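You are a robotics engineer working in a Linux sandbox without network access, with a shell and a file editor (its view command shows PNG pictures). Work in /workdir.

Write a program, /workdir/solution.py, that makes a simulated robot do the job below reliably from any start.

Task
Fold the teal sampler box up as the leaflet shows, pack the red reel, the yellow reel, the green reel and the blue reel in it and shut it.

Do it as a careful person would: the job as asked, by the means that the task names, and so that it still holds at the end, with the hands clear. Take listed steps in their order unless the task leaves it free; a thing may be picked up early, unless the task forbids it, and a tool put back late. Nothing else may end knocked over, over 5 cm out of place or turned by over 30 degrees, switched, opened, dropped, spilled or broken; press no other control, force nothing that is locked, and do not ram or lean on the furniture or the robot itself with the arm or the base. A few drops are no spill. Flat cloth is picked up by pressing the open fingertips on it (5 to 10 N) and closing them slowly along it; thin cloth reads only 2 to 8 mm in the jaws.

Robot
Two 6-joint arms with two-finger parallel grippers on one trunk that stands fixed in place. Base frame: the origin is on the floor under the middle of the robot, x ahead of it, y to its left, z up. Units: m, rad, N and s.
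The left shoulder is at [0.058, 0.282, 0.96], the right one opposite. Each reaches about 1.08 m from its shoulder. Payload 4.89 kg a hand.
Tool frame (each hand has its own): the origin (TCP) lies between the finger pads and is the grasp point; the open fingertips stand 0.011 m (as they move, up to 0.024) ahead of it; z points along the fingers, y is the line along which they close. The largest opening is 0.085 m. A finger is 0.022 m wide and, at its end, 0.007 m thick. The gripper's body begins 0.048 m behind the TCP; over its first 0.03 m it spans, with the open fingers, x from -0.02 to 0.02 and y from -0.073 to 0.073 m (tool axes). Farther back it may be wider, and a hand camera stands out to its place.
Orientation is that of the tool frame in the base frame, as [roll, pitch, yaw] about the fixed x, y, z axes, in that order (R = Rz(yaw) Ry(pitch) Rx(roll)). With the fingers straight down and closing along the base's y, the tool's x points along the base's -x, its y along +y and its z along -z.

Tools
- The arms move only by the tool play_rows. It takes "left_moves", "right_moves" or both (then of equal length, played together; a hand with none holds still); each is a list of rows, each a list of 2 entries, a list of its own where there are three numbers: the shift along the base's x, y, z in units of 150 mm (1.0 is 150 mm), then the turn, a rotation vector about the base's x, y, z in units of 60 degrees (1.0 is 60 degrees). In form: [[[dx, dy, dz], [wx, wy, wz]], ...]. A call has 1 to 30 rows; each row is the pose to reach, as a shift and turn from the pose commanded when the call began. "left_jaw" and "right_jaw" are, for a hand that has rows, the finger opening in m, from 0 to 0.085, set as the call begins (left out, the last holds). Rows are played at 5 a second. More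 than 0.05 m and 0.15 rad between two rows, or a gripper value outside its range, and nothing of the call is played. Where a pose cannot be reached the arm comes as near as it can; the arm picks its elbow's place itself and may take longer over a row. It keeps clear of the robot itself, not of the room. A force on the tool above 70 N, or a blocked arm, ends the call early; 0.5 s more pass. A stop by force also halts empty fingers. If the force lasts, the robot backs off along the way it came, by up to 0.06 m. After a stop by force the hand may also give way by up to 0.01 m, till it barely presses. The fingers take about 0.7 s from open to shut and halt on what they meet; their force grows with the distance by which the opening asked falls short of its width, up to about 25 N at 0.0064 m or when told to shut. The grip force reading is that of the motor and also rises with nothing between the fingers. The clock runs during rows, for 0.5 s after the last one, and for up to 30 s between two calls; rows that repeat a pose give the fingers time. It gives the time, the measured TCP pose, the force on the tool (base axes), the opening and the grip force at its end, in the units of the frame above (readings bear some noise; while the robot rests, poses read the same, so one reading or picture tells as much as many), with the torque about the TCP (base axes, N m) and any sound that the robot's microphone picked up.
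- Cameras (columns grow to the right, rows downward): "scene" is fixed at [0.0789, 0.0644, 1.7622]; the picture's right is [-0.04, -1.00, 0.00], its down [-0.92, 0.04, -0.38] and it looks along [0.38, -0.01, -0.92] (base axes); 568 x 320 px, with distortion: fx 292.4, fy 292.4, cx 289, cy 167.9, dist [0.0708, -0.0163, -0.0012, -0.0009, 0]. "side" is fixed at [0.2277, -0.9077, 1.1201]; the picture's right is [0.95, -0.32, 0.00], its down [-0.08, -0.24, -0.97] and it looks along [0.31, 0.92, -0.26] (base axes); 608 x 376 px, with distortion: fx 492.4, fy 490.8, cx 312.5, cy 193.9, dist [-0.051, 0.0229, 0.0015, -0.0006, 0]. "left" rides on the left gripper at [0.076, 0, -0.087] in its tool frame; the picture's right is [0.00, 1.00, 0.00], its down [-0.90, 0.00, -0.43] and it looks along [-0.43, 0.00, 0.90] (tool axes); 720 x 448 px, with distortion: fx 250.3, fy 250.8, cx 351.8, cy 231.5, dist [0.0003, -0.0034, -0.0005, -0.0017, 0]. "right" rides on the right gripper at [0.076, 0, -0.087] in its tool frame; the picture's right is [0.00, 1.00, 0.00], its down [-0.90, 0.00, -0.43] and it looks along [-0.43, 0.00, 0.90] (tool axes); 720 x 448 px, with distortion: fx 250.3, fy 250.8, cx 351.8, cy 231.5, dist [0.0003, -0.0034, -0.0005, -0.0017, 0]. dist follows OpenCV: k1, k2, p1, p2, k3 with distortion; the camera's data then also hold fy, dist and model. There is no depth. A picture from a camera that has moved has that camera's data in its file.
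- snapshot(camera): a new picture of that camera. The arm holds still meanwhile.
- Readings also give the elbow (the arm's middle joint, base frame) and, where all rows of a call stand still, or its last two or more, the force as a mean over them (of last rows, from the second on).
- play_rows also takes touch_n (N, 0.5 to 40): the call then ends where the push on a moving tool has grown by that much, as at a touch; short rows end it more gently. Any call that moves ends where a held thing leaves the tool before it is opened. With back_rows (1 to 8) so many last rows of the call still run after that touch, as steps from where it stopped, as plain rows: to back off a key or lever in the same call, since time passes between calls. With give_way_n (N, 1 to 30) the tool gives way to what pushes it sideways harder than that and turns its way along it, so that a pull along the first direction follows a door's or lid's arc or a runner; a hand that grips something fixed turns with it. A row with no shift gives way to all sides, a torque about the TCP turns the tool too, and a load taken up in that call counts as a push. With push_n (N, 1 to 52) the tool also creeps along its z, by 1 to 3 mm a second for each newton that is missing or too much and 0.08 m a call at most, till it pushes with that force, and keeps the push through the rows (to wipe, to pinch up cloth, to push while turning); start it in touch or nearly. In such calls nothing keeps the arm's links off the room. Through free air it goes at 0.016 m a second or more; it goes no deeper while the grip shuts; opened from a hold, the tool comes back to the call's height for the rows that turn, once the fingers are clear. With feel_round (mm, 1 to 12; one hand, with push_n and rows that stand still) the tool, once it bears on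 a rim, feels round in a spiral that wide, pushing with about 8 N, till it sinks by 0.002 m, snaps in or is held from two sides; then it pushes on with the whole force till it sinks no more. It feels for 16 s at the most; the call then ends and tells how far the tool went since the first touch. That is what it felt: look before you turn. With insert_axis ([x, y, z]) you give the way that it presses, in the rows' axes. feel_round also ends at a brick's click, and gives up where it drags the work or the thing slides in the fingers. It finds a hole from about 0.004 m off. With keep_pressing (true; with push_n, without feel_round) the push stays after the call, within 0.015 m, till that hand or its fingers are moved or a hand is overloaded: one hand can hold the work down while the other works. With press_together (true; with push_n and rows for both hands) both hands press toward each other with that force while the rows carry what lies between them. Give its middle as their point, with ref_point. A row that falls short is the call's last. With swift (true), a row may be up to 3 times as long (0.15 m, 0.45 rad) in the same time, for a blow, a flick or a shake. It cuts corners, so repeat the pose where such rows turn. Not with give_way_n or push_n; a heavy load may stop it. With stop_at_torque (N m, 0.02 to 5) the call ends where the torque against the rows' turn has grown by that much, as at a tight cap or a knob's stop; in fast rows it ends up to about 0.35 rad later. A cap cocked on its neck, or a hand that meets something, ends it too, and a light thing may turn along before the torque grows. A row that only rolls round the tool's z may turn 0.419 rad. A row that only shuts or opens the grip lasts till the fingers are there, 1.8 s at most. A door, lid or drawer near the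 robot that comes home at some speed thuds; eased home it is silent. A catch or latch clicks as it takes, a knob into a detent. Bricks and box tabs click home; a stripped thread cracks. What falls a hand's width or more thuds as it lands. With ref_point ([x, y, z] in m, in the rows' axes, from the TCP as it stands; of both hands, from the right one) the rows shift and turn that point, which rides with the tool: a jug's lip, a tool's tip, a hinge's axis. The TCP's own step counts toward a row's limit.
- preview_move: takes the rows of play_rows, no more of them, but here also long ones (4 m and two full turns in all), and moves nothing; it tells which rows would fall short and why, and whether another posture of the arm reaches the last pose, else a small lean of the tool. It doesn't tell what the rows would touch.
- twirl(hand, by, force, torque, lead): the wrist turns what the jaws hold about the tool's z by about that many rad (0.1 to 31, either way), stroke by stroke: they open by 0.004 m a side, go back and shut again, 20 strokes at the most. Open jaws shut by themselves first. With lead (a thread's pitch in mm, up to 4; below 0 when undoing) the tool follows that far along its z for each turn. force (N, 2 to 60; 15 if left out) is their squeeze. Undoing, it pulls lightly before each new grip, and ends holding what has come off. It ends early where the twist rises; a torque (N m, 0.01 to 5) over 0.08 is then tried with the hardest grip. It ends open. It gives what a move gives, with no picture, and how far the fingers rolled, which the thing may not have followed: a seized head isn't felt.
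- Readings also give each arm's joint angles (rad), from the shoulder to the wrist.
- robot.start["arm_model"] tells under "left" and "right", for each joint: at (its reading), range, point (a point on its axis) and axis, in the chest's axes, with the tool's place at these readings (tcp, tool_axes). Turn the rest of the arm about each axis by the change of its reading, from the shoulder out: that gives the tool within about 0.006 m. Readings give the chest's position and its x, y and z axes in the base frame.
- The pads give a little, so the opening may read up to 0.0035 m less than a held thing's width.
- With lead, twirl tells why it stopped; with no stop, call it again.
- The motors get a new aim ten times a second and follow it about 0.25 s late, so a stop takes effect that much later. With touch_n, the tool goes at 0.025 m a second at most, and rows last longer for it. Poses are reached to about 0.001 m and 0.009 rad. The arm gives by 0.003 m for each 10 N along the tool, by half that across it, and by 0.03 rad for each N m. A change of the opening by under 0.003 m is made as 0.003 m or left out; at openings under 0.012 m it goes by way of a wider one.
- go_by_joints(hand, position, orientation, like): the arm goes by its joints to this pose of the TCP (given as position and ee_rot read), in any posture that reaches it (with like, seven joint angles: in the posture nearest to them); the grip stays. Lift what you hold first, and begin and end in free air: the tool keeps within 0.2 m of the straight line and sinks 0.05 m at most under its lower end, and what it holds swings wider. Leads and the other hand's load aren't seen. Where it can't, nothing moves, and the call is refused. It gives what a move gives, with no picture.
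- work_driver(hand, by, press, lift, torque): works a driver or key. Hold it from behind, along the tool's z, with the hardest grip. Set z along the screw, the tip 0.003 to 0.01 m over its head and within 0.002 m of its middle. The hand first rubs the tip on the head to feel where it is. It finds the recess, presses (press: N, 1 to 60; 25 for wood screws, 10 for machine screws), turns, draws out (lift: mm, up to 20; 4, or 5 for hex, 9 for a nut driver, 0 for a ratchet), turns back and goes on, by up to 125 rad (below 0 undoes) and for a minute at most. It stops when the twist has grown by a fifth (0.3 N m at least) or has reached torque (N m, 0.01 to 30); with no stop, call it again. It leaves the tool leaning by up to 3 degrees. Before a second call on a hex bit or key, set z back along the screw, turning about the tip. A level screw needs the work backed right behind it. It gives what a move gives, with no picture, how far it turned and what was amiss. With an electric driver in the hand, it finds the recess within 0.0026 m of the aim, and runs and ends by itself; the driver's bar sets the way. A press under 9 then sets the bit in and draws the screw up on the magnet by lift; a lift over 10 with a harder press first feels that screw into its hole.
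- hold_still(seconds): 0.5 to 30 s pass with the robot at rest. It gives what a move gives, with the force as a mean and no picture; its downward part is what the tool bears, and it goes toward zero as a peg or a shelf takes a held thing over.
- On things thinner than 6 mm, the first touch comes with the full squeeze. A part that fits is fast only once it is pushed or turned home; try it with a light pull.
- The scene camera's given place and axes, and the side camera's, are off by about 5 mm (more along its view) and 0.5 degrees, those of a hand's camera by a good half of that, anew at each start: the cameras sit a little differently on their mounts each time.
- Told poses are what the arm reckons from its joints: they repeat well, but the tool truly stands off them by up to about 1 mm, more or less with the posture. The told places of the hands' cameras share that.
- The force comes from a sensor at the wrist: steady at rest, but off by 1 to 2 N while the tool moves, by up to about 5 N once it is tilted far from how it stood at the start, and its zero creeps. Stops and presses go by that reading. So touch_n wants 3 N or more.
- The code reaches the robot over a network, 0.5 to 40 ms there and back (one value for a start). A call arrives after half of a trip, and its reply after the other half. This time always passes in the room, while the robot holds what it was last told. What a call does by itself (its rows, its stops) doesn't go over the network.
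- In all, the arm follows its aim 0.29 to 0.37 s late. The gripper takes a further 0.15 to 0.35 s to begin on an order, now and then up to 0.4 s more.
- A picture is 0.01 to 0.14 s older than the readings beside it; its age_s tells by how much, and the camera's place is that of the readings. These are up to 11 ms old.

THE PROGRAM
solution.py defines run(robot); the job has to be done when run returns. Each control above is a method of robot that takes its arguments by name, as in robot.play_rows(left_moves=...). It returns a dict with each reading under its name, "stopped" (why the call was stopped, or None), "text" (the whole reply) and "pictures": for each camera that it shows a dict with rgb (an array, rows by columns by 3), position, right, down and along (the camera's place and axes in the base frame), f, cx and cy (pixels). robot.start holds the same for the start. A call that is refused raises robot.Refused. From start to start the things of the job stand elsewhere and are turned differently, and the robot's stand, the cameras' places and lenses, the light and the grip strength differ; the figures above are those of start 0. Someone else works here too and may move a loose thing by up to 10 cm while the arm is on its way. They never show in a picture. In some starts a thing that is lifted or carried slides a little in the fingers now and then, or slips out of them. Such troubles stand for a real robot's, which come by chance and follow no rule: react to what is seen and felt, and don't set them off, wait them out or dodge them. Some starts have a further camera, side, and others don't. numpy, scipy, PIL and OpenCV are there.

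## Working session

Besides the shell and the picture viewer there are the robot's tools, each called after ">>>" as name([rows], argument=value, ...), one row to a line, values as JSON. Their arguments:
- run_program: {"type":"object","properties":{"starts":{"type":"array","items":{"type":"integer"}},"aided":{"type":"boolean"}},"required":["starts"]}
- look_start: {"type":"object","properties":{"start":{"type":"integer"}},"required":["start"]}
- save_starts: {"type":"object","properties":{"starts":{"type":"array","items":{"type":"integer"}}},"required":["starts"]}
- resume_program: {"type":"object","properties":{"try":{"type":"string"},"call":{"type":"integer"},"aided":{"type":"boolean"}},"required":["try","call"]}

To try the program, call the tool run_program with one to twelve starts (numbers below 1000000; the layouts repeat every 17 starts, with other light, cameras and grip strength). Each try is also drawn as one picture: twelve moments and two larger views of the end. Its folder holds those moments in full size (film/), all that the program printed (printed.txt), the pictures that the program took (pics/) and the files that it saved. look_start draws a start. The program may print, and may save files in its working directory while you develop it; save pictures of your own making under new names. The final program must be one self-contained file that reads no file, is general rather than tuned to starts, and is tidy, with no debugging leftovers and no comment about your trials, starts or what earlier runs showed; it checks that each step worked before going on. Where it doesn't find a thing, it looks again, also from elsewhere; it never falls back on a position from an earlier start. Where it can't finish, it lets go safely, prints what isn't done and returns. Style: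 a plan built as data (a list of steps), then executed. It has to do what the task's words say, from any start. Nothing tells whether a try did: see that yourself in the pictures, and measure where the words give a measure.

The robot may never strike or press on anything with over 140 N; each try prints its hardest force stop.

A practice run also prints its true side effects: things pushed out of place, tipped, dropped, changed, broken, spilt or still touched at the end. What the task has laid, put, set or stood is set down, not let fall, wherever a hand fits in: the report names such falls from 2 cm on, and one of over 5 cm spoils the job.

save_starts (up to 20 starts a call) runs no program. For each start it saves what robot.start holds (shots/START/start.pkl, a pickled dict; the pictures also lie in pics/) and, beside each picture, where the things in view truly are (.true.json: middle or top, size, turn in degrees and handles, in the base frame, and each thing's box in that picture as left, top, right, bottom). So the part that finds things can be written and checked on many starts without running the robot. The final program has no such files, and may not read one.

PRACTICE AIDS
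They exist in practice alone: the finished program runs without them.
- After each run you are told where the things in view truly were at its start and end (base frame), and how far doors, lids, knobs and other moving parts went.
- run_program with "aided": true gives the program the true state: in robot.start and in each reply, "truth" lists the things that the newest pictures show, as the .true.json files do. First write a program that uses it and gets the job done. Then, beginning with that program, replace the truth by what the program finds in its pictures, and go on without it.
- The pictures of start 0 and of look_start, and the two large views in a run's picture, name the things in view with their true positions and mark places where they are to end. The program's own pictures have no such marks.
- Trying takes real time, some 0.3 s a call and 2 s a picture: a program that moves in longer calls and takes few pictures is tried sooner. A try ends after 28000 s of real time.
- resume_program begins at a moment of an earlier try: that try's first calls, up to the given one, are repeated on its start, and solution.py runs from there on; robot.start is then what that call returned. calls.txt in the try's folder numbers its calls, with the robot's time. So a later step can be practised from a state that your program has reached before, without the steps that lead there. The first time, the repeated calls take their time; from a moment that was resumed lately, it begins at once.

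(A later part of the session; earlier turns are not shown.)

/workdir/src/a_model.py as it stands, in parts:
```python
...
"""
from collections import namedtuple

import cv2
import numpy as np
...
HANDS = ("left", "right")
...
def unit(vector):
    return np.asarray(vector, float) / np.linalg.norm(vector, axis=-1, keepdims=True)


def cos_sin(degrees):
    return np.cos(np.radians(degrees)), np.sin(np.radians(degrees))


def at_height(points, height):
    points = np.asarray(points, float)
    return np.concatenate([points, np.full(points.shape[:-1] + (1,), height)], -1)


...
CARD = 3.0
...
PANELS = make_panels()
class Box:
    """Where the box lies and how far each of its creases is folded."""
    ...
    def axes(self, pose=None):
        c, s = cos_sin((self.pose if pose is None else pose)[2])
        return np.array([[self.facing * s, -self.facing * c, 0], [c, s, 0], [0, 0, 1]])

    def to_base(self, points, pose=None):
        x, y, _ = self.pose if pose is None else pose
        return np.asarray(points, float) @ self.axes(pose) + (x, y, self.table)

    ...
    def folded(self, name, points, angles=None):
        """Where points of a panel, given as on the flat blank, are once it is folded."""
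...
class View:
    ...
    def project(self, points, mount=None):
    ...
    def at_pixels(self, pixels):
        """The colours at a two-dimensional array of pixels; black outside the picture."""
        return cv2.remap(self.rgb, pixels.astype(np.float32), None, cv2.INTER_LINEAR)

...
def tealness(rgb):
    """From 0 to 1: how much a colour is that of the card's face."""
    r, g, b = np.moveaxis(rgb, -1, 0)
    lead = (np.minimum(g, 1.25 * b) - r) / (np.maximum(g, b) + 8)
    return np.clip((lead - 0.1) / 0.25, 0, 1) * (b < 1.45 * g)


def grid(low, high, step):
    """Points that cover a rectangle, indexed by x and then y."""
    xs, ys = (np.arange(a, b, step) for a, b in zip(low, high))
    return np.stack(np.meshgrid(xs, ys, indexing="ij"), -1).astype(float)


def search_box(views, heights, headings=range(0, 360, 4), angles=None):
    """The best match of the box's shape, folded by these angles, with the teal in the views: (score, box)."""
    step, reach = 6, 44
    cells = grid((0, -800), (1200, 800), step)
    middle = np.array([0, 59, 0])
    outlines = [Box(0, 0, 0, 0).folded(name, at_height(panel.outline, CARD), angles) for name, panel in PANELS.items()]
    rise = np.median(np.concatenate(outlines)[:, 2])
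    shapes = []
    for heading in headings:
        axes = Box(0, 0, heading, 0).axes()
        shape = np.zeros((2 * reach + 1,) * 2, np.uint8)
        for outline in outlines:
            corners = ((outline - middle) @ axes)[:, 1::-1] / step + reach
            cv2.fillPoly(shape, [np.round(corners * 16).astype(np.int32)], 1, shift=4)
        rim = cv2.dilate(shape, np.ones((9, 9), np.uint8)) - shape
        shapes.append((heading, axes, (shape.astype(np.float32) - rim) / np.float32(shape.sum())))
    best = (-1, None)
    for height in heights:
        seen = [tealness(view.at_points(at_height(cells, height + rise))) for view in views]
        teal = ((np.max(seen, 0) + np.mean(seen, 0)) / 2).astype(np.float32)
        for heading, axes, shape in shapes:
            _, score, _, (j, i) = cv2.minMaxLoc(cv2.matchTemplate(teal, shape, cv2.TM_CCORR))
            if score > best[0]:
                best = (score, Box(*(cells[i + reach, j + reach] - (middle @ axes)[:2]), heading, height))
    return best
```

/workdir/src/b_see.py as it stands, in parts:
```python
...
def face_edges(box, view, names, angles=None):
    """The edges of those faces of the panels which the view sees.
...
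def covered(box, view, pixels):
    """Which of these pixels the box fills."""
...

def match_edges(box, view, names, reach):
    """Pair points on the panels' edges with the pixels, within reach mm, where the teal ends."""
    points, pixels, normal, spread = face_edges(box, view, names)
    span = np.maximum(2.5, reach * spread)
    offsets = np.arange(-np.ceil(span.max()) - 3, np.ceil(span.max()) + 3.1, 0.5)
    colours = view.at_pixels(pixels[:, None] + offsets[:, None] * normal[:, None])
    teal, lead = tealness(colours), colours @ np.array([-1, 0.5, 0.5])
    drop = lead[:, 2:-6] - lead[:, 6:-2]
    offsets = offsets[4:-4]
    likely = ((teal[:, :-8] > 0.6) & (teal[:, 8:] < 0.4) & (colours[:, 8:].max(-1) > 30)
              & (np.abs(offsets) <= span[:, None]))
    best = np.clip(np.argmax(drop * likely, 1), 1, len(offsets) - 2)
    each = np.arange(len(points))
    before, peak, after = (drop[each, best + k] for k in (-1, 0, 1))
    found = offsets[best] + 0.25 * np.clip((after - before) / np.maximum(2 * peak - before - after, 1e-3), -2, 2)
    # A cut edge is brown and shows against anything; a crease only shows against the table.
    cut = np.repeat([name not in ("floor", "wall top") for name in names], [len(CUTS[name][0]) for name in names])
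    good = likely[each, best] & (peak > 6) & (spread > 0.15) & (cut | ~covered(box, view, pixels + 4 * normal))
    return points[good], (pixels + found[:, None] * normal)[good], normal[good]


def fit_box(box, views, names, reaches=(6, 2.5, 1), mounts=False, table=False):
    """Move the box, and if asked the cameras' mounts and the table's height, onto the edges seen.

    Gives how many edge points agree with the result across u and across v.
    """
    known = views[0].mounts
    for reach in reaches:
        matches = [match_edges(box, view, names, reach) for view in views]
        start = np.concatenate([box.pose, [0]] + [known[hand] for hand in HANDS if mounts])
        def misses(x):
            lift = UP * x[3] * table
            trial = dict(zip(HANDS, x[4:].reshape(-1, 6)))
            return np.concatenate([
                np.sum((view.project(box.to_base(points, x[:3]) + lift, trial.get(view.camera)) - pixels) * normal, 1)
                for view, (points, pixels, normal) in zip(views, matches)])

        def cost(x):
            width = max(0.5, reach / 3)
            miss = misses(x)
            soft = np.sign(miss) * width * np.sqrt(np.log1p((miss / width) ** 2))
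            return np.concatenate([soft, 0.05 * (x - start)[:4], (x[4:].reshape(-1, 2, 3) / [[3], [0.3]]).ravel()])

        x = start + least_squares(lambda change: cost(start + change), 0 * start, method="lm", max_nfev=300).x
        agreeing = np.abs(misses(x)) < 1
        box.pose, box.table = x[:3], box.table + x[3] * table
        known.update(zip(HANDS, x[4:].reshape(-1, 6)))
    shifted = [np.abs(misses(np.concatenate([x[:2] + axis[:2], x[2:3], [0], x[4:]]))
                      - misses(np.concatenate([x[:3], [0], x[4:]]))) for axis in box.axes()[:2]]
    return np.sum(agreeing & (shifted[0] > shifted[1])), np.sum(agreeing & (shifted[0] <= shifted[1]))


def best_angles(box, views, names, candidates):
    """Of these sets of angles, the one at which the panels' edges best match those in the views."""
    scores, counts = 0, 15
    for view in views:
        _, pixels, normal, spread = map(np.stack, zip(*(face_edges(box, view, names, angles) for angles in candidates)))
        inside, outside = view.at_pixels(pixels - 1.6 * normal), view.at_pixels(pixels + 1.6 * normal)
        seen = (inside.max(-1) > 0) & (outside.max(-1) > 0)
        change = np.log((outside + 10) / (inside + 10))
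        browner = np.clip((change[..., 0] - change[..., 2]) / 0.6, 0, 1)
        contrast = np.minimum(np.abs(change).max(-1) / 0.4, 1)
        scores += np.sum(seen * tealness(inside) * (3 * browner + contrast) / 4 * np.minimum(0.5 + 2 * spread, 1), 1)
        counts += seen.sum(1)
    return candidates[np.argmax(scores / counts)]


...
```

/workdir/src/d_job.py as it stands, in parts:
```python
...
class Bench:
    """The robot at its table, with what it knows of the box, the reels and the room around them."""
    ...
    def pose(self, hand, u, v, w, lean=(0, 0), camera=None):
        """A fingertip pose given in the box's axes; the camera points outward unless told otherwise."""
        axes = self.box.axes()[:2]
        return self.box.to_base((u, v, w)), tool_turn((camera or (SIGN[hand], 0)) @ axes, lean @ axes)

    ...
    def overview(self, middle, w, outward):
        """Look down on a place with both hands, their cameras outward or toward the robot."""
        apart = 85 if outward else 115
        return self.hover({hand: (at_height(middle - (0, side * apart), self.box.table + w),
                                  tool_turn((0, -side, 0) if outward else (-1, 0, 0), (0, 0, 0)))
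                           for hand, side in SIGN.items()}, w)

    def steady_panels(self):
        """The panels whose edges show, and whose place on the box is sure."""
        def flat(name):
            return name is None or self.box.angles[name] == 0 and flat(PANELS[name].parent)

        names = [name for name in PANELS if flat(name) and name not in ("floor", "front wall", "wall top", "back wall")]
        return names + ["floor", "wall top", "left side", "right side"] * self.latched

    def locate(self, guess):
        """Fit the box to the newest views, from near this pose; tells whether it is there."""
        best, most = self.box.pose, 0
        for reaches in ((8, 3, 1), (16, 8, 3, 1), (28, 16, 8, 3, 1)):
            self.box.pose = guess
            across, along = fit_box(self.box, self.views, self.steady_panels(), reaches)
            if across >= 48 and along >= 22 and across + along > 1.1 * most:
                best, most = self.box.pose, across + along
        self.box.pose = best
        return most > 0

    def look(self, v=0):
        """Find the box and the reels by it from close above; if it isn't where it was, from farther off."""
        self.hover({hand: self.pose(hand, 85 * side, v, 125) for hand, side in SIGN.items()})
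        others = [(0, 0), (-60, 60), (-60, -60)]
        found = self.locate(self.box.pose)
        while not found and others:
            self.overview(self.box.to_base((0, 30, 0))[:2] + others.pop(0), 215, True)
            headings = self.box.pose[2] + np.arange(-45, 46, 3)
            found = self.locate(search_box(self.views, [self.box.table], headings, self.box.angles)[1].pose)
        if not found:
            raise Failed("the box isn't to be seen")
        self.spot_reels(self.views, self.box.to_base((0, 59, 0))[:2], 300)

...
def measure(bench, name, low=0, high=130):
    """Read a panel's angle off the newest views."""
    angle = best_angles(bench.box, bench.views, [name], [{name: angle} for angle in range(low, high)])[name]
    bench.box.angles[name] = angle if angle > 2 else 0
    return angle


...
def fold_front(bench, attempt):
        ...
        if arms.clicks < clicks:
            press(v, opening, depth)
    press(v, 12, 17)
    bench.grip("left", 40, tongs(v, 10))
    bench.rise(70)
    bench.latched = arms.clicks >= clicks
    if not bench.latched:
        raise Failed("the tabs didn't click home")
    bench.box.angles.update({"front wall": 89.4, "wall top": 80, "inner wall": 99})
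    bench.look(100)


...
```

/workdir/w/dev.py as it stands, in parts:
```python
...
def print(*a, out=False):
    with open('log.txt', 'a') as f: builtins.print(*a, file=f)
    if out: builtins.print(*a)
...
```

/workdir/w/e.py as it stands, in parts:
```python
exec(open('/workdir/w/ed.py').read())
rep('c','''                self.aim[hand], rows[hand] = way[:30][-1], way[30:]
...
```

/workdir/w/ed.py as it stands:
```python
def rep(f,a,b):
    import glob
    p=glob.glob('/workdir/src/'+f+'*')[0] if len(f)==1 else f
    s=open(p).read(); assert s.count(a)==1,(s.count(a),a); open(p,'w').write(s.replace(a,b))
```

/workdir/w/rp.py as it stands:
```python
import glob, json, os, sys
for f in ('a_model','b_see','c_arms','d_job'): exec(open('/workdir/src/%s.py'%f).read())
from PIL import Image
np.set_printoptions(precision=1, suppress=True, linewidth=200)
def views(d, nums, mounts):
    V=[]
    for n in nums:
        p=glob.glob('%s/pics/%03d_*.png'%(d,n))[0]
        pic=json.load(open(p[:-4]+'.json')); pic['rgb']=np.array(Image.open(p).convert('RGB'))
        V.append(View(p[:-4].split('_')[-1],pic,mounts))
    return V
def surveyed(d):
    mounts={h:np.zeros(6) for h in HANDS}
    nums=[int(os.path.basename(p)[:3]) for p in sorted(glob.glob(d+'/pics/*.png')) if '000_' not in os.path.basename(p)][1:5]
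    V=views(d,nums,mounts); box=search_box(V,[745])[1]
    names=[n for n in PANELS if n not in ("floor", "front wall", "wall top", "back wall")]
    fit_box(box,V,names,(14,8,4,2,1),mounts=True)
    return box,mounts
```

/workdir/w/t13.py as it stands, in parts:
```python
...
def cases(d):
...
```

View /workdir/w/f1047.png

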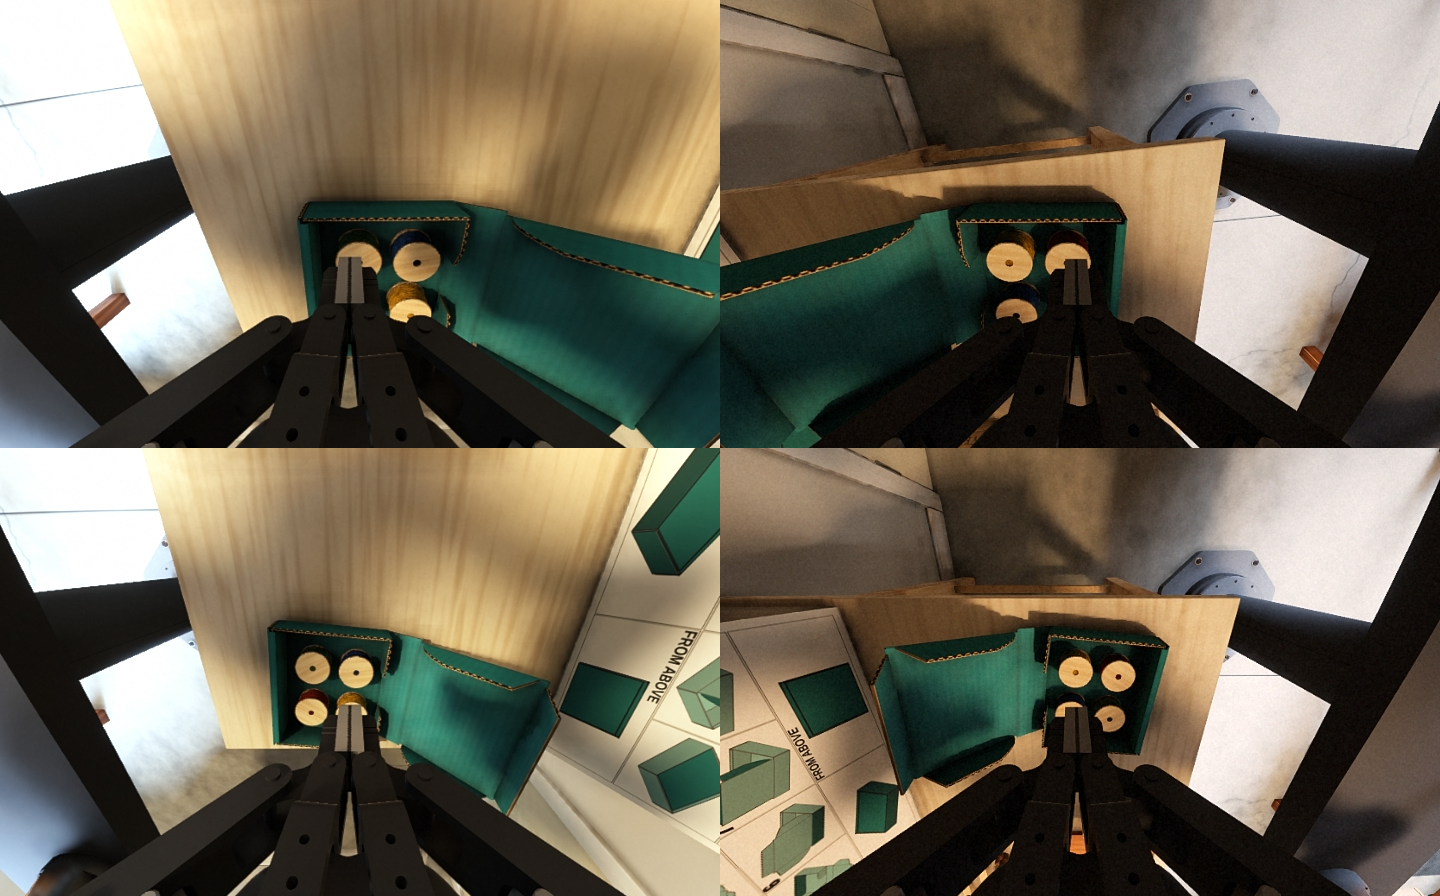

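```bash
cd /workdir && cat > w/t17.py <<'E'
exec(open('/workdir/w/rp.py').read())
d='runs/057_start1047'
box,mounts=surveyed(d)
print(box.pose,mounts)
ANG={"front wall": 89.4, "wall top": 80, "inner wall": 99,"back wall":34,"lid":5,"flap":62}
for h in HANDS: ANG.update({h+" side":90,h+" front ear":88,h+" back ear":88,h+" wing":95})
b=Bench.__new__(Bench); b.box=Box(541,-26,-6.3,745); b.box.angles.update(ANG); b.latched=True
ims=[]
for nums in ((192,193),(195,196),(247,248),(250,251),(253,254),(256,257),(259,260)):
    b.views=views(d,nums,mounts); out=[]
    for reaches in ((8,3,1),(16,8,3,1)):
        b.box.pose=np.array([541,-26,-6.3]); c=fit_box(b.box,b.views,b.steady_panels(),reaches); out.append((tuple(map(int,c)),b.box.pose.copy()))
    s=search_box(b.views,[745],-6.3+np.arange(-45,46,3),b.box.angles)
    print(nums,out,'search',round(s[0],2),s[1].pose,b.locate(s[1].pose),b.box.pose)
    if nums[0] in (247,250):
        b.box.pose=out[0][1]
        for v in b.views:
            im=cv2.resize((255*(v.rgb/255)**.6).astype(np.uint8),None,fx=3,fy=3)
            for p in face_edges(b.box,v,b.steady_panels())[1]: cv2.circle(im,tuple(np.round(p*3+1).astype(int).tolist()),1,(255,0,0),-1)
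            for p in match_edges(b.box,v,b.steady_panels(),1)[1]: cv2.circle(im,tuple(np.round(p*3+1).astype(int).tolist()),2,(255,255,0),-1)
            ims.append(im[480:1050,720:1440])
Image.fromarray(np.vstack([np.hstack(ims[:2]),np.hstack(ims[2:])])).save('w/b1047.png')
E
python3 w/t17.py
```

```text
[536.  -26.5 352.4] {'left': array([ 2.1,  0.8, -0.3,  0. , -0.4,  0.5]), 'right': array([-1.9, -0.5, -2.6, -0. ,  0. ,  0.2])}
(192, 193) [((98, 36), array([541.5, -26.1,  -6.2])), ((99, 36), array([541.5, -26.1,  -6.2]))] search 0.6 [619.  -31.7  -0.3] False [541.5 -26.1  -6.2]
(195, 196) [((121, 78), array([542.3, -25.6,  -6.1])), ((121, 78), array([542.3, -25.6,  -6.1]))] search 0.66 [535.4 -25.5  -6.3] True [542.3 -25.6  -6.1]
(247, 248) [((95, 37), array([541.6, -26.2,  -6.1])), ((95, 37), array([541.6, -26.2,  -6.1]))] search 0.62 [667.  -31.7  -0.3] False [541.6 -26.2  -6.1]
(250, 251) [((127, 78), array([542.1, -25.6,  -6.1])), ((127, 78), array([542.1, -25.6,  -6.1]))] search 0.62 [688.4 -28.3 -42.3] False [542.1 -25.6  -6.1]
(253, 254) [((80, 40), array([541.3, -25.9,  -6.1])), ((80, 40), array([541.3, -25.9,  -6.1]))] search 0.65 [667.  -31.7  -0.3] False [541.3 -25.9  -6.1]
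(256, 257) [((80, 55), array([542.2, -26.3,  -6.2])), ((80, 55), array([542.2, -26.3,  -6.1]))] search 0.63 [667.1 -34.8   2.7] False [542.2 -26.3  -6.1]
(259, 260) [((87, 36), array([541.4, -26. ,  -6.2])), ((88, 36), array([541.4, -26. ,  -6.2]))] search 0.62 [667.  -31.7  -0.3] False [541.4 -26.   -6.2]
```

View /workdir/w/b1047.png

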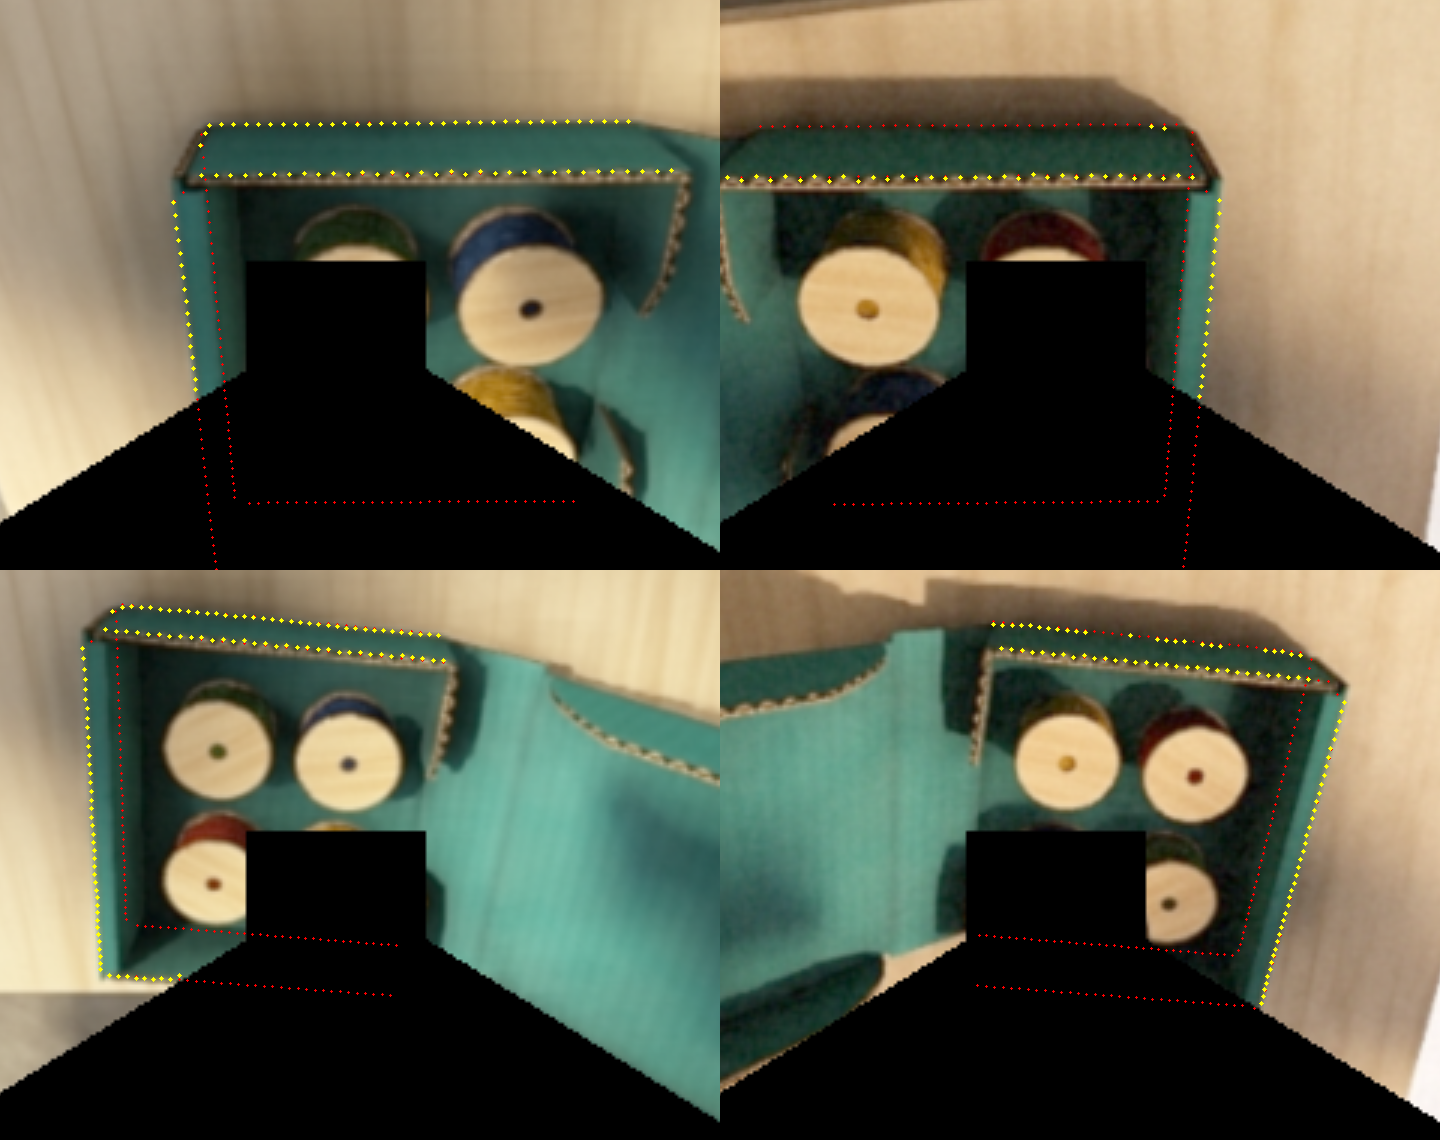

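```bash
cd /workdir && cat > w/t18.py <<'E'
exec(open('/workdir/w/rp.py').read())
d='runs/057_start1047'
box,mounts=surveyed(d)
b=Bench.__new__(Bench); b.box=box; b.latched=False
for nums in ((14,15),(20,21),(26,27)):
    b.views=views(d,nums,mounts); print(nums,b.locate(b.box.pose),b.box.pose)
for nums,name in (((44,45),'right side'),((61,62),'left side'),((78,79),'left side'),((95,96),'right side')):
    b.box.angles[name]=90; b.views=views(d,nums,mounts); ok=b.locate(b.box.pose)
    print(nums,ok,b.box.pose,name,measure(b,name,60,110))
ANG={"front wall": 89.4, "wall top": 80, "inner wall": 99,"back wall":34,"lid":5,"flap":62}
for h in HANDS: ANG.update({h+" front ear":88,h+" back ear":88,h+" wing":95})
b.box.angles.update(ANG)
def believed(nums):
    V=views(d,nums,mounts); m=(V[0].place+V[1].place)/2; w=V[0].place-V[1].place
    return m, np.degrees(np.arctan2(w[1],w[0]))-90
for nums in ((181,182),(192,193),(247,248),(259,260)):
    m,h=believed(nums); v=130 if nums[0]==181 else -30
    g=np.array([*(m[:2]-v*np.array(cos_sin(h))),h]); b.views=views(d,nums,mounts); out=[]
    for reaches in ((8,3,1),(16,8,3,1),(28,16,8,3,1)):
        b.box.pose=g; c=fit_box(b.box,b.views,b.steady_panels(),reaches); out.append((tuple(map(int,c)),b.box.pose.copy()))
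    print(nums,'z',m[2].round(1),'believed',g,out)
E
python3 w/t18.py; cat w/dev.py | head -80; cat w/mk.py
```

```text
(14, 15) True [535.6 -26.5 352.4]
(20, 21) True [554.  -21.6 352. ]
(26, 27) True [560.  -17.9 351.8]
(44, 45) True [559.7 -18.1 351.9] right side 88
(61, 62) True [559.3 -18.1 351.8] left side 89
(78, 79) True [564.2 -25.6 351.9] left side 87
(95, 96) True [564.2 -25.2 351.9] right side 89


# ======== dev hooks
import sys, json
np.set_printoptions(precision=1, suppress=True, linewidth=200)
import builtins
def print(*a, out=False):
    with open('log.txt', 'a') as f: builtins.print(*a, file=f)
    if out: builtins.print(*a)
class Spy:
    def __init__(s, robot, n):
        s.r, s.n, s.start, s.Refused, s.T, s.old, s.t = robot, n, robot.start, robot.Refused, {}, {}, 0
        s.take(robot.start)
    def take(s, r):
        t = r.get('truth') or []
        s.t = r.get('time_s', s.t)
        for x in (t['things'] if isinstance(t, dict) else t):
            n = x['name']
            if n == 'teal sampler box' or n.endswith('reel'): s.T['box' if 'box' in n else n[0].upper()] = tuple(round(c*1000) for c in x['centre']) + ((round(x['yaw']),) if 'box' in n else ()) + (x['tilt'],)
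            elif n.startswith('teal') and 'now' in x: s.T[''.join(w[0] for w in n.split()[3:])] = x['now']
    def news(s):
        o = {k: v for k, v in sorted(s.T.items()) if np.max(np.abs(np.subtract(v, s.old.get(k, 0)))) > (1.1 if isinstance(v, tuple) else 0.9)}
        s.old.update(o); return ' '.join('%s=%s' % (k, str(v).replace(' ', '')) for k, v in o.items())
    def __getattr__(s, name):
        def call(**k):
            r = getattr(s.r, name)(**k); s.n += 1; s.take(r); return r
        return call
def wrap(owner, name, say):
    f = owner[name] if isinstance(owner, dict) else getattr(owner, name)
    def g(*a, **k):
        r = f(*a, **k); say(r, *a, **k); return r
    owner.__setitem__(name, g) if isinstance(owner, dict) else setattr(owner, name, g)
def state(b):
    return dict(pose=b.box.pose.tolist(), table=b.box.table, angles=b.box.angles, mounts={h: m.tolist() for h, m in b.mounts.items()},
                borders=[(w.tolist(), d) for w, d in b.borders], reels={c: list(p) for c, p in b.reels.items()},
                packed={c: list(p) for c, p in b.packed.items()}, latched=bool(b.latched), jaw=b.arms.jaw)
def restore(b, S):
    b.box = Box(*S['pose'], S['table']); b.box.angles = dict(S['angles']); b.mounts.update({h: np.array(m) for h, m in S['mounts'].items()})
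    b.borders = [(np.array(w), d) for w, d in S['borders']]; b.reels = {c: np.array(p) for c, p in S['reels'].items()}
    b.packed = {c: np.array(p) for c, p in S['packed'].items()}; b.latched = S['latched']; b.arms.jaw = dict(S['jaw'])
def run(robot):
    robot = Spy(robot, RESUME['call'] if RESUME else 0)
    if RESUME: robot.start = robot.hold_still(seconds=0.5)
    b = Bench(robot); G = globals()
    SPH = np.array([(0,0,14,10),(0,0,-5,13),(0,18,-28,15),(0,-18,-28,15),(0,42,-62,21),(0,-42,-62,21),(0,42,-88,21),(0,-42,-88,21),(0,0,-105,40),(0,0,-140,42),(0,0,-180,45),(0,0,-220,48),(0,0,-270,52),(82,0,-98,28),(55,0,-115,18)], float)
    near = [99]
    def rowed(rows, arms, *a):
        for i in range(len(list(rows.values())[0])):
            P = [rows[h][i] if h in rows else arms.aim[h] for h in HANDS]
            A, B = [p + t.apply(SPH[:, :3]) for p, t in P]
            near[0] = min(near[0], (np.linalg.norm(A[:, None] - B, axis=2) - SPH[:, 3] - SPH[:, 3:]).min())
    wrap(Arms, 'rows', rowed)
    def moved(r, arms, paths, **k):
        f = sys._getframe(2)
        while f.f_code.co_name in ('go', 'g'): f = f.f_back
        hd = [l for l in arms.reading['text'].splitlines() if l.startswith('heard') or 'short' in l]
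        print(' ', robot.n, '%s:%d' % (f.f_code.co_name, f.f_lineno), *['%s%s F%s%s' % (h[0], b.tip(h), b.force(h), ' o%.1f' % arms.opening(h) if arms.opening(h) > 1 else '') for h in paths if b.box], robot.news(), (r or '')[:50], *[x[:150] for x in hd], 'NEAR%.0f' % near[0] if near[0] < 20 else ''); near[0] = 99
    wrap(Arms, 'move', moved)
    def fitted(r, box, views, names, *a, **k):
        T = robot.T.get('box'); e = (box.from_base(T[:3])[:2], '%.1f' % ((box.pose[2] - T[3] - 90 + 180) % 360 - 180)) if T else ()
        print('   fit', robot.n, *r, box.pose, '%.1f' % box.table, 'true at', *e)
    last = []
    def anyfit(r, box, views, names, *a, **k):
        if k: fitted(r, box, views, names)
        else: last.append(r)
    wrap(G, 'fit_box', anyfit)
    wrap(Bench, 'locate', lambda r, *a: (fitted(max(last, key=sum), b.box, 0, 0), last.clear()))
    wrap(G, 'best_angles', lambda r, box, v, name, c: (print('   angle', r), print('#A', json.dumps([robot.n, name[0], robot.T, state(b)]))))
    wrap(G, 'lid_angle', lambda r, *a: print('   lid %.1f %.2f' % r, robot.news()))
    wrap(G, 'search_box', lambda r, *a: print('   search %.2f' % r[0], r[1].pose, r[1].table))
    wrap(G, 'find_border', lambda r, *a: print('   border', r[0].round(2).tolist(), '%.0f' % r[1]))
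    wrap(Bench, 'spot_reels', lambda r, *a: print('   reels', len(b.tops), ''.join(c[0] for c in b.reels), robot.news()))
    wrap(G, 'fit_reel', lambda r, v, c, *a: print('   seek', c, '%.2f' % r[0], r[1], None if r[2] is None else r[2].round(2).tolist(), robot.T.get(c[0].upper())))
    wrap(G, 'top_near', lambda r, v, m, *a: print('   top', m, r))
    if RESUME: restore(b, RESUME); b.arms.settle()
    for index, step in list(enumerate(PLAN))[RESUME['index'] if RESUME else 0:STOP]:
        print('==', index, step.what, 'call', robot.n, 't', robot.t)
        if b.box: print('#S', json.dumps(dict(state(b), index=index, call=robot.n)))
        if 'HOOK' in G: HOOK(b, index)
        if carry_out(b, step):
# mk.py [final] [stop=N] [from=RUNDIR:INDEX] [hook=FILE]
import sys,glob,json
A=dict(a.split('=') for a in sys.argv[1:] if '=' in a)
s=''.join(open(f).read() for f in sorted(glob.glob('/workdir/src/*.py')))
if 'final' not in sys.argv:
    R=None
    if 'from' in A:
        d,i=A['from'].split(':'); d=glob.glob('/workdir/runs/'+d+'*')[0]
        R=[r for r in (json.loads(l[3:]) for l in open(d+'/log.txt') if l.startswith('#S')) if r['index']==int(i)][0]; print(d.split('/')[-1],'call',R['call'])
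    s+=open('/workdir/w/dev.py').read().replace("'.\\n' * 1500","' ' * 4000")+'RESUME=%r\nSTOP=%s\n'%(R,A.get('stop'))
    if 'hook' in A: s+=open(A['hook']).read()
compile(s,'s','exec'); open('/workdir/solution.py','w').write(s); print(len(s.splitlines()),'lines')Traceback (most recent call last):
  File "/workdir/w/t18.py", line 20, in <module>
    b.box.pose=g; c=fit_box(b.box,b.views,b.steady_panels(),reaches); out.append((tuple(map(int,c)),b.box.pose.copy()))
                    ~~~~~~~^^^^^^^^^^^^^^^^^^^^^^^^^^^^^^^^^^^^^^^^^
  File "<string>", line 78, in fit_box
  File "<string>", line 52, in match_edges
  File "<string>", line 32, in face_edges
ValueError: need at least one array to concatenate
```

```bash
cd /workdir && sed -i 's/^b.box.angles.update(ANG)$/b.box.angles.update(ANG); b.latched=True/' w/t18.py && python3 w/t18.py | tail -4; sed -n 1,16p runs/057_start1047/calls.txt | cut -c1-160
```

```text
(181, 182) z 980.2 believed [542.6 -24.8  -7.2] [((98, 76), array([542.2, -24.4,  -7.3])), ((95, 76), array([542.2, -24.4,  -7.3])), ((93, 75), array([542.2, -24.5,  -7.3]))]
(192, 193) z 981.3 believed [541.3 -23.6  -7.7] [((37, 36), array([541.5, -26.5,  -6.3])), ((37, 36), array([541.5, -26.5,  -6.3])), ((37, 36), array([541.5, -26.5,  -6.3]))]
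(247, 248) z 980.6 believed [542.7 -25.4  -6.1] [((37, 36), array([541.5, -26.5,  -6.1])), ((37, 36), array([541.5, -26.5,  -6.1])), ((37, 36), array([541.5, -26.5,  -6.1]))]
(259, 260) z 980.6 believed [542.1 -25.3  -6.2] [((35, 37), array([541.4, -26.5,  -6.2])), ((35, 36), array([541.4, -26.5,  -6.2])), ((35, 36), array([541.4, -26.5,  -6.2]))]
1 0.1 s snapshot
2 3.7 s play_rows
3 3.7 s snapshot
4 3.8 s snapshot
5 8.8 s play_rows
6 8.9 s snapshot
7 8.9 s snapshot
8 12.7 s play_rows
9 15.8 s play_rows
10 21.0 s play_rows
11 21.1 s snapshot
12 21.1 s snapshot
13 24.2 s play_rows
14 27.8 s play_rows
15 30.0 s play_rows
16 30.1 s snapshot
```

```bash
cd /workdir && cp -r src bak/src_056 && cat w/ed.py && python3 - <<'E'
exec(open('/workdir/w/ed.py').read())
rep('b','''def search_box(views, heights, headings=range(0, 360, 4), angles=None):
    """The best match of the box's shape, folded by these angles, with the teal in the views: (score, box)."""
''','''def search_box(views, heights):
    """The best match of the flat blank, at one of these heights, with the teal in the views: (score, box)."""
''')
rep('b','''    outlines = [Box(0, 0, 0, 0).folded(name, at_height(panel.outline, CARD), angles) for name, panel in PANELS.items()]
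    rise = np.median(np.concatenate(outlines)[:, 2])
    shapes = []
    for heading in headings:
''','''    outlines = [at_height(panel.outline, CARD) for panel in PANELS.values()]
    shapes = []
    for heading in range(0, 360, 4):
''')
rep('b','at_height(cells, height + rise)','at_height(cells, height + CARD)')
rep('b','''def match_edges(''','''def search_near(box, views):
    """The pose near the box's own at which its outline, as it stands now, best matches where the teal ends."""
    shifts = at_height(grid((-132, -132), (133, 133), 6).reshape(-1, 2), 0)
    turned, poses, scores = copy(box), [], []
    for turn in range(-44, 45, 4):
        turned.pose, score = box.pose + (0, 0, turn), 0
        for view in views:
            points, pixels, normal, _ = (part[::2] for part in face_edges(turned, view, PANELS))
            rim = ~covered(turned, view, pixels + 6 * normal)
            pixels = view.project(turned.to_base(points) + shifts[:, None])
            inside, outside = view.at_pixels(pixels - 5 * normal), view.at_pixels(pixels + 5 * normal)
            score += np.sum(rim * (outside.max(-1) > 0) * (tealness(inside) - tealness(outside)), 1)
        poses.extend(turned.pose + shifts)
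        scores.extend(score)
    return poses[np.argmax(scores)]


def match_edges(''')
rep('a','from collections import namedtuple\n','from collections import namedtuple\nfrom copy import copy\n')
E
grep -ln "def look" src/*; nproc
cat > w/t19.py <<'E'
exec(open('/workdir/w/t13.py').read().split("def work")[0])
import time
def setup(c):
    d,S,nums,e=c; b=Bench.__new__(Bench); b.box=Box(*S['pose'],S['table']); b.box.angles=dict(S['angles']); b.latched=S['latched']
    b.views=views(d,nums,{h:np.array(m) for h,m in S['mounts'].items()})
    return b,np.append(b.box.to_base((e[0],e[1],0))[:2],b.box.pose[2]-e[2])
def sides(c):
    b,T=setup(c); A=b.box.axes()[:2,:2]; out=[]
    for a in (None,89.2,89.6,90,90.4,90.8):
        if a: b.box.angles.update({'left side':a,'right side':a})
        b.box.pose=T+(1,1,.3); cnt=fit_box(b.box,b.views,b.steady_panels(),(8,3,1)); err=b.box.pose-T
        out.append((*cnt,*(A@err[:2]),err[2]))
    return out
if __name__=='__main__':
    C=[c for d in sorted(glob.glob('runs/04[13]_start*')+glob.glob('runs/05[15]_start*')) for c in cases(d)]
    for steps in ((6,),(10,),(11,)):
        R=np.array(Pool().map(sides,[c for c in C if c[1]['index']-1 in steps]),float)
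        for i,a in enumerate((None,89.2,89.6,90,90.4,90.8)): print(steps,a,len(R),'across',np.percentile(R[:,i,0],(0,5,50)),'along',R[:,i,1].min(),'mean',R[:,i,2:].mean(0).round(2).tolist(),'sd',R[:,i,2:].std(0).round(2).tolist())
E
time python3 w/t19.py
```

```text
def rep(f,a,b):
    import glob
    p=glob.glob('/workdir/src/'+f+'*')[0] if len(f)==1 else f
    s=open(p).read(); assert s.count(a)==1,(s.count(a),a); open(p,'w').write(s.replace(a,b))
src/d_job.py
2
(6,) None 45 across [140.  148.2 181. ] along 83.0 mean [0.02, 1.18, 0.03] sd [0.85, 0.83, 0.35]
(6,) 89.2 45 across [147.  158.2 197. ] along 88.0 mean [-0.1, 1.18, -0.01] sd [0.91, 0.84, 0.33]
(6,) 89.6 45 across [142.  170.4 205. ] along 88.0 mean [-0.04, 1.18, 0.02] sd [0.87, 0.84, 0.33]
(6,) 90 45 across [126.  168.4 199. ] along 85.0 mean [-0.03, 1.18, 0.02] sd [0.86, 0.84, 0.33]
(6,) 90.4 45 across [123.  157.2 185. ] along 84.0 mean [-0.03, 1.17, 0.02] sd [0.85, 0.83, 0.33]
(6,) 90.8 45 across [112.  141.8 164. ] along 84.0 mean [-0.05, 1.17, 0.01] sd [0.87, 0.83, 0.32]
(10,) None 45 across [ 72.   78.8 112. ] along 33.0 mean [0.16, 1.61, -0.15] sd [0.83, 1.08, 0.36]
(10,) 89.2 45 across [ 86.   89.4 123. ] along 39.0 mean [0.03, 1.62, -0.14] sd [0.87, 1.14, 0.33]
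(10,) 89.6 45 across [ 86.   99.2 136. ] along 39.0 mean [0.07, 1.62, -0.12] sd [0.87, 1.13, 0.34]
(10,) 90 45 across [ 78.   92.8 125. ] along 39.0 mean [0.15, 1.64, -0.12] sd [0.88, 1.13, 0.35]
(10,) 90.4 45 across [ 76.  80. 107.] along 35.0 mean [0.22, 1.62, -0.14] sd [0.88, 1.07, 0.37]
(10,) 90.8 45 across [60.  69.8 86. ] along 39.0 mean [0.34, 1.59, -0.13] sd [0.94, 1.04, 0.36]
(11,) None 45 across [ 67.   67.2 101. ] along 30.0 mean [0.18, 0.74, -0.14] sd [0.66, 0.85, 0.34]
(11,) 89.2 45 across [ 68.   83.2 116. ] along 19.0 mean [0.01, 0.73, -0.12] sd [0.71, 0.84, 0.35]
(11,) 89.6 45 across [ 75.   97.6 119. ] along 19.0 mean [0.02, 0.73, -0.11] sd [0.7, 0.84, 0.34]
(11,) 90 45 across [ 52.   82.6 112. ] along 19.0 mean [0.03, 0.73, -0.12] sd [0.7, 0.84, 0.33]
(11,) 90.4 45 across [47.  74.2 96. ] along 22.0 mean [0.02, 0.74, -0.16] sd [0.66, 0.84, 0.33]
(11,) 90.8 45 across [39.  62.6 74. ] along 29.0 mean [0.03, 0.74, -0.16] sd [0.81, 0.85, 0.35]Traceback (most recent call last):
  File "<stdin>", line 2, in <module>
  File "<string>", line 4, in rep
AssertionError: (0, 'def search_box(views, heights, headings=range(0, 360, 4), angles=None):\n    """The best match of the box\'s shape, folded by these angles, with the teal in the views: (score, box)."""\n')

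real	0m44.409s
user	1m20.891s
sys	0m0.919s
```

```bash
cd /workdir && grep -n "^def search_box\|^def match_edges\|^def fit_box\|^from collections" src/* && python3 - <<'E'
import glob
def rep(a,b):
    hit=[p for p in glob.glob('/workdir/src/*.py') if a in open(p).read()]; assert len(hit)==1,(hit,a)
    s=open(hit[0]).read(); assert s.count(a)==1; open(hit[0],'w').write(s.replace(a,b))
rep('''def search_box(views, heights, headings=range(0, 360, 4), angles=None):
    """The best match of the box's shape, folded by these angles, with the teal in the views: (score, box)."""
''','''def search_box(views, heights):
    """The best match of the flat blank, at one of these heights, with the teal in the views: (score, box)."""
''')
rep('''    outlines = [Box(0, 0, 0, 0).folded(name, at_height(panel.outline, CARD), angles) for name, panel in PANELS.items()]
    rise = np.median(np.concatenate(outlines)[:, 2])
    shapes = []
    for heading in headings:
''','''    outlines = [at_height(panel.outline, CARD) for panel in PANELS.values()]
    shapes = []
    for heading in range(0, 360, 4):
''')
rep('at_height(cells, height + rise)','at_height(cells, height + CARD)')
rep('''def match_edges(''','''def search_near(box, views):
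    """The pose near the box's own at which its outline, as it stands now, best matches where the teal ends."""
    shifts = at_height(grid((-132, -132), (133, 133), 6).reshape(-1, 2), 0)
    turned, poses, scores = copy(box), [], []
    for turn in range(-44, 45, 4):
        turned.pose, score = box.pose + (0, 0, turn), 0
        for view in views:
            points, pixels, normal, _ = (part[::4] for part in face_edges(turned, view, PANELS))
            rim = ~covered(turned, view, pixels + 6 * normal)
            pixels = view.project(turned.to_base(points) + shifts[:, None])
            inside, outside = view.at_pixels(pixels - 5 * normal), view.at_pixels(pixels + 5 * normal)
            score += np.sum(rim * (outside.max(-1) > 0) * (tealness(inside) - tealness(outside)), 1)
        poses.extend(turned.pose + shifts)
        scores.extend(score)
    return poses[np.argmax(scores)]


def match_edges(''')
rep('from collections import namedtuple\n','from collections import namedtuple\nfrom copy import copy\n')
rep('''        found = self.locate(self.box.pose)
        while not found and others:
            self.overview(self.box.to_base((0, 30, 0))[:2] + others.pop(0), 215, True)
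            headings = self.box.pose[2] + np.arange(-45, 46, 3)
            found = self.locate(search_box(self.views, [self.box.table], headings, self.box.angles)[1].pose)
''','''        found = self.locate(self.box.pose)
        while not found and others:
            self.overview(self.box.to_base((0, 30, 0))[:2] + others.pop(0), 215, True)
            found = self.locate(search_near(self.box, self.views)) or self.locate(self.box.pose)
''')
rep('''    bench.box.angles.update({"front wall": 89.4, "wall top": 80, "inner wall": 99})
''','''    # The locked wall also holds the sides upright, by their ears.
    bench.box.angles.update({"front wall": 89.4, "wall top": 80, "inner wall": 99,
                             "left side": 89.6, "right side": 89.6})
''')
E
cat > w/t20.py <<'E'
exec(open('/workdir/w/t19.py').read().split("def sides")[0])
import inspect
src=''.join(open(p).read() for p in sorted(glob.glob('/workdir/src/*.py')))
f=src[src.index('def fit_box'):src.index('def best_angles')]
f=re.sub(r'agreeing = np.abs\(misses\(x\)\) < [\d.]+','agreeing = np.abs(misses(x)) < np.array([[1],[1.5],[2]])',f).replace('shifted[1])), np.sum','shifted[1]),1), np.sum').replace('<= shifted[1]))','<= shifted[1]),1)').replace('def fit_box','def fit3')
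exec(f)
def tol(c):
    b,T=setup(c); A=b.box.axes()[:2,:2]; out=[]; rng=np.random.default_rng(c[2][0])
    if b.latched: b.box.angles.update({'left side':89.6,'right side':89.6})
    for s,t,reaches in ((2,.5,(8,3,1)),(8,2,(8,3,1)),(15,4,(8,3,1)),(25,6,(16,8,3,1)),(50,10,(28,16,8,3,1))):
        b.box.pose=T+np.append(s*unit(rng.normal(size=2)),t*rng.uniform(-1,1)); cnt=fit3(b.box,b.views,b.steady_panels(),reaches); err=b.box.pose-T
        out.append((c[1]['index']-1,s,*(A@err[:2]),err[2],*cnt[0],*cnt[1]))
    return out
if __name__=='__main__':
    C=[c for d in sorted(glob.glob('runs/04[13]_start*')+glob.glob('runs/05[15]_start*')) for c in cases(d)]
    R=np.array([r for o in Pool().map(tol,[c for c in C if c[1]['index']-1 in (3,5,6,9,10,11)]) for r in o],float); np.save('w/t20.npy',R)
    for k in (3,5,6,9,10,11):
        r=R[R[:,0]==k]; bad=(np.abs(r[:,2:4]).max(1)>4.5)|(np.abs(r[:,4])>2); g=r[r[:,1]==2]
        print(k,'good min across',g[:,5:8].min(0),'along',g[:,8:].min(0),'5%',np.percentile(g[:,5:],5,0),'| wrong',bad.sum(),'passing',[int(((r[bad,5+i]>=48)&(r[bad,8+i]>=22)).sum()) for i in range(3)])
        for x in r[bad&(r[:,7]>=48)&(r[:,10]>=22)][:4]: print('    ',x[1:])
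E
time python3 w/t20.py
```

```text
src/a_model.py:7:from collections import namedtuple
src/a_model.py:184:def search_box(views, heights, headings=range(0, 360, 4), angles=None):
src/b_see.py:50:def match_edges(box, view, names, reach):
src/b_see.py:71:def fit_box(box, views, names, reaches=(6, 2.5, 1), mounts=False, table=False):
3 good min across [120. 140. 143.] along [ 83.  94. 109.] 5% [137.  142.2 143.  114.2 159.5 165.2] | wrong 12 passing [0, 0, 0]
5 good min across [129. 140. 144.] along [ 88. 101. 125.] 5% [137.2 144.2 145.  107.8 149.  166. ] | wrong 7 passing [0, 0, 0]
6 good min across [144. 173. 181.] along [ 86. 110. 137.] 5% [170.4 192.  207.2 124.  154.2 157.2] | wrong 38 passing [0, 0, 1]
     [25.  18.   1.  -4.9 38.  46.  53.  29.  48.  62. ]
9 good min across [119. 135. 143.] along [ 70.  97. 110.] 5% [135.2 147.6 161.4  98.8 134.2 136. ] | wrong 74 passing [0, 0, 5]
     [50.  19.9  1.2  4.1 37.  42.  48.  29.  42.  57. ]
     [50.  19.7  1.2  4.3 39.  44.  48.  29.  46.  58. ]
     [25.  19.8  1.2  5.1 36.  42.  48.  26.  40.  54. ]
     [25.  18.4  3.   4.5 37.  44.  48.  26.  41.  55. ]
10 good min across [ 87.  99. 114.] along [39. 39. 65.] 5% [ 99.2 118.6 124.2  46.2  77.2  78. ] | wrong 123 passing [1, 1, 1]
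     [  2.    1.1   5.   -0.3 132.  153.  155.   39.   39.   76. ]
11 good min across [ 73. 103. 107.] along [19. 24. 36.] 5% [ 97.6 118.2 126.4  35.   35.   36. ] | wrong 115 passing [0, 0, 0]
real	1m27.370s
user	2m45.131s
sys	0m1.523s
```

```bash
cd /workdir && python3 - <<'E'
exec(open('/workdir/w/ed.py').read())
rep('b','agreeing = np.abs(misses(x)) < 1\n','agreeing = np.abs(misses(x)) < 2\n')
rep('d','across >= 48 and along >= 22','across >= 58 and along >= 22')
E
for f in runs/05[15]_start*/log.txt runs/04[13]_start*/log.txt; do grep -m1 "   fit" $f; done | awk '{m=($3<$4)?$3:$4; print m}' | sort -n | head -4 | tr '\n' ' '; echo
cat > w/t21.py <<'E'
exec(open('/workdir/w/t19.py').read().split("def sides")[0])
def far(c):
    b,T=setup(c); A=b.box.axes()[:2,:2]; rng=np.random.default_rng(c[2][0])
    if b.latched: b.box.angles.update({'left side':89.6,'right side':89.6})
    b.box.pose=T+np.append(rng.uniform(30,105)*unit(rng.normal(size=2)),rng.uniform(-30,30)); t=time.time()
    g=search_near(b.box,b.views); t=time.time()-t; ok=b.locate(g); err=b.box.pose-T
    return (c[1]['index']-1,ok,*(A@err[:2]),err[2],*(A@(g-T)[:2]),(g-T)[2],t)
if __name__=='__main__':
    C=[c for d in sorted(glob.glob('runs/043_start*')+glob.glob('runs/05[15]_start*')) for c in cases(d)]
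    R=np.array(Pool().map(far,[c for c in C if c[1]['index']-1 in (0,3,5,6,9,10,11)]),float)
    for k in (0,3,5,6,9,10,11):
        r=R[R[:,0]==k]; ok=r[:,1]>0; bad=ok&((np.abs(r[:,2:4]).max(1)>5.5)|(np.abs(r[:,4])>2))
        print(k,len(r),'miss',(~ok).sum(),'wrong',bad.sum(),'search err max',np.abs(r[:,5:8]).max(0),'t',r[:,8].mean().round(1))
    d='runs/057_start1047'; box,mounts=surveyed(d)
    ANG={"front wall": 89.4, "wall top": 80, "inner wall": 99,"back wall":34,"lid":5,"flap":62}
    for h in HANDS: ANG.update({h+" side":89.6,h+" front ear":88,h+" back ear":88,h+" wing":95})
    b=Bench.__new__(Bench); b.box=Box(541,-26,-6.3,745); b.box.angles.update(ANG); b.latched=True
    for nums in ((192,193),(247,248),(250,251),(253,254),(256,257),(259,260)):
        b.views=views(d,nums,mounts); near=b.locate(np.array([542.7,-25.4,-6.1])); b.box.pose=np.array([600,40,10.]); g=search_near(b.box,b.views)
        print(nums,near,g,b.locate(g),b.box.pose,[int(x) for x in fit_box(b.box,b.views,b.steady_panels(),(1,))])
E
time python3 w/t21.py
```

```text
287 292 297 301 
0 36 miss 0 wrong 0 search err max [4.2 2.  2.4] t 3.9
3 36 miss 0 wrong 0 search err max [3.4 4.4 0.6] t 3.9
5 36 miss 0 wrong 0 search err max [3.7 4.4 1.5] t 3.8
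6 36 miss 0 wrong 0 search err max [6.1 4.5 2.1] t 3.9
9 36 miss 0 wrong 0 search err max [5.1 6.1 2.4] t 4.0
10 36 miss 0 wrong 0 search err max [5.8 5.9 2.7] t 4.0
11 36 miss 0 wrong 0 search err max [4.3 7.5 2.8] t 4.0
(192, 193) True [534. -26.  -6.] True [541.5 -26.2  -6.3] [103, 36]
(247, 248) True [528. -26.  -6.] True [541.6 -26.3  -6.1] [100, 37]
(250, 251) True [540. -26.  -6.] True [542.1 -25.6  -6. ] [132, 79]
(253, 254) True [540. -26.  -6.] True [541.3 -26.1  -6.1] [81, 42]
(256, 257) True [540. -26.  -6.] True [542.3 -26.1  -6.1] [81, 56]
(259, 260) True [534. -26.  -6.] True [541.4 -26.3  -6.2] [107, 36]
real	9m37.609s
user	16m32.519s
sys	1m31.141s
```

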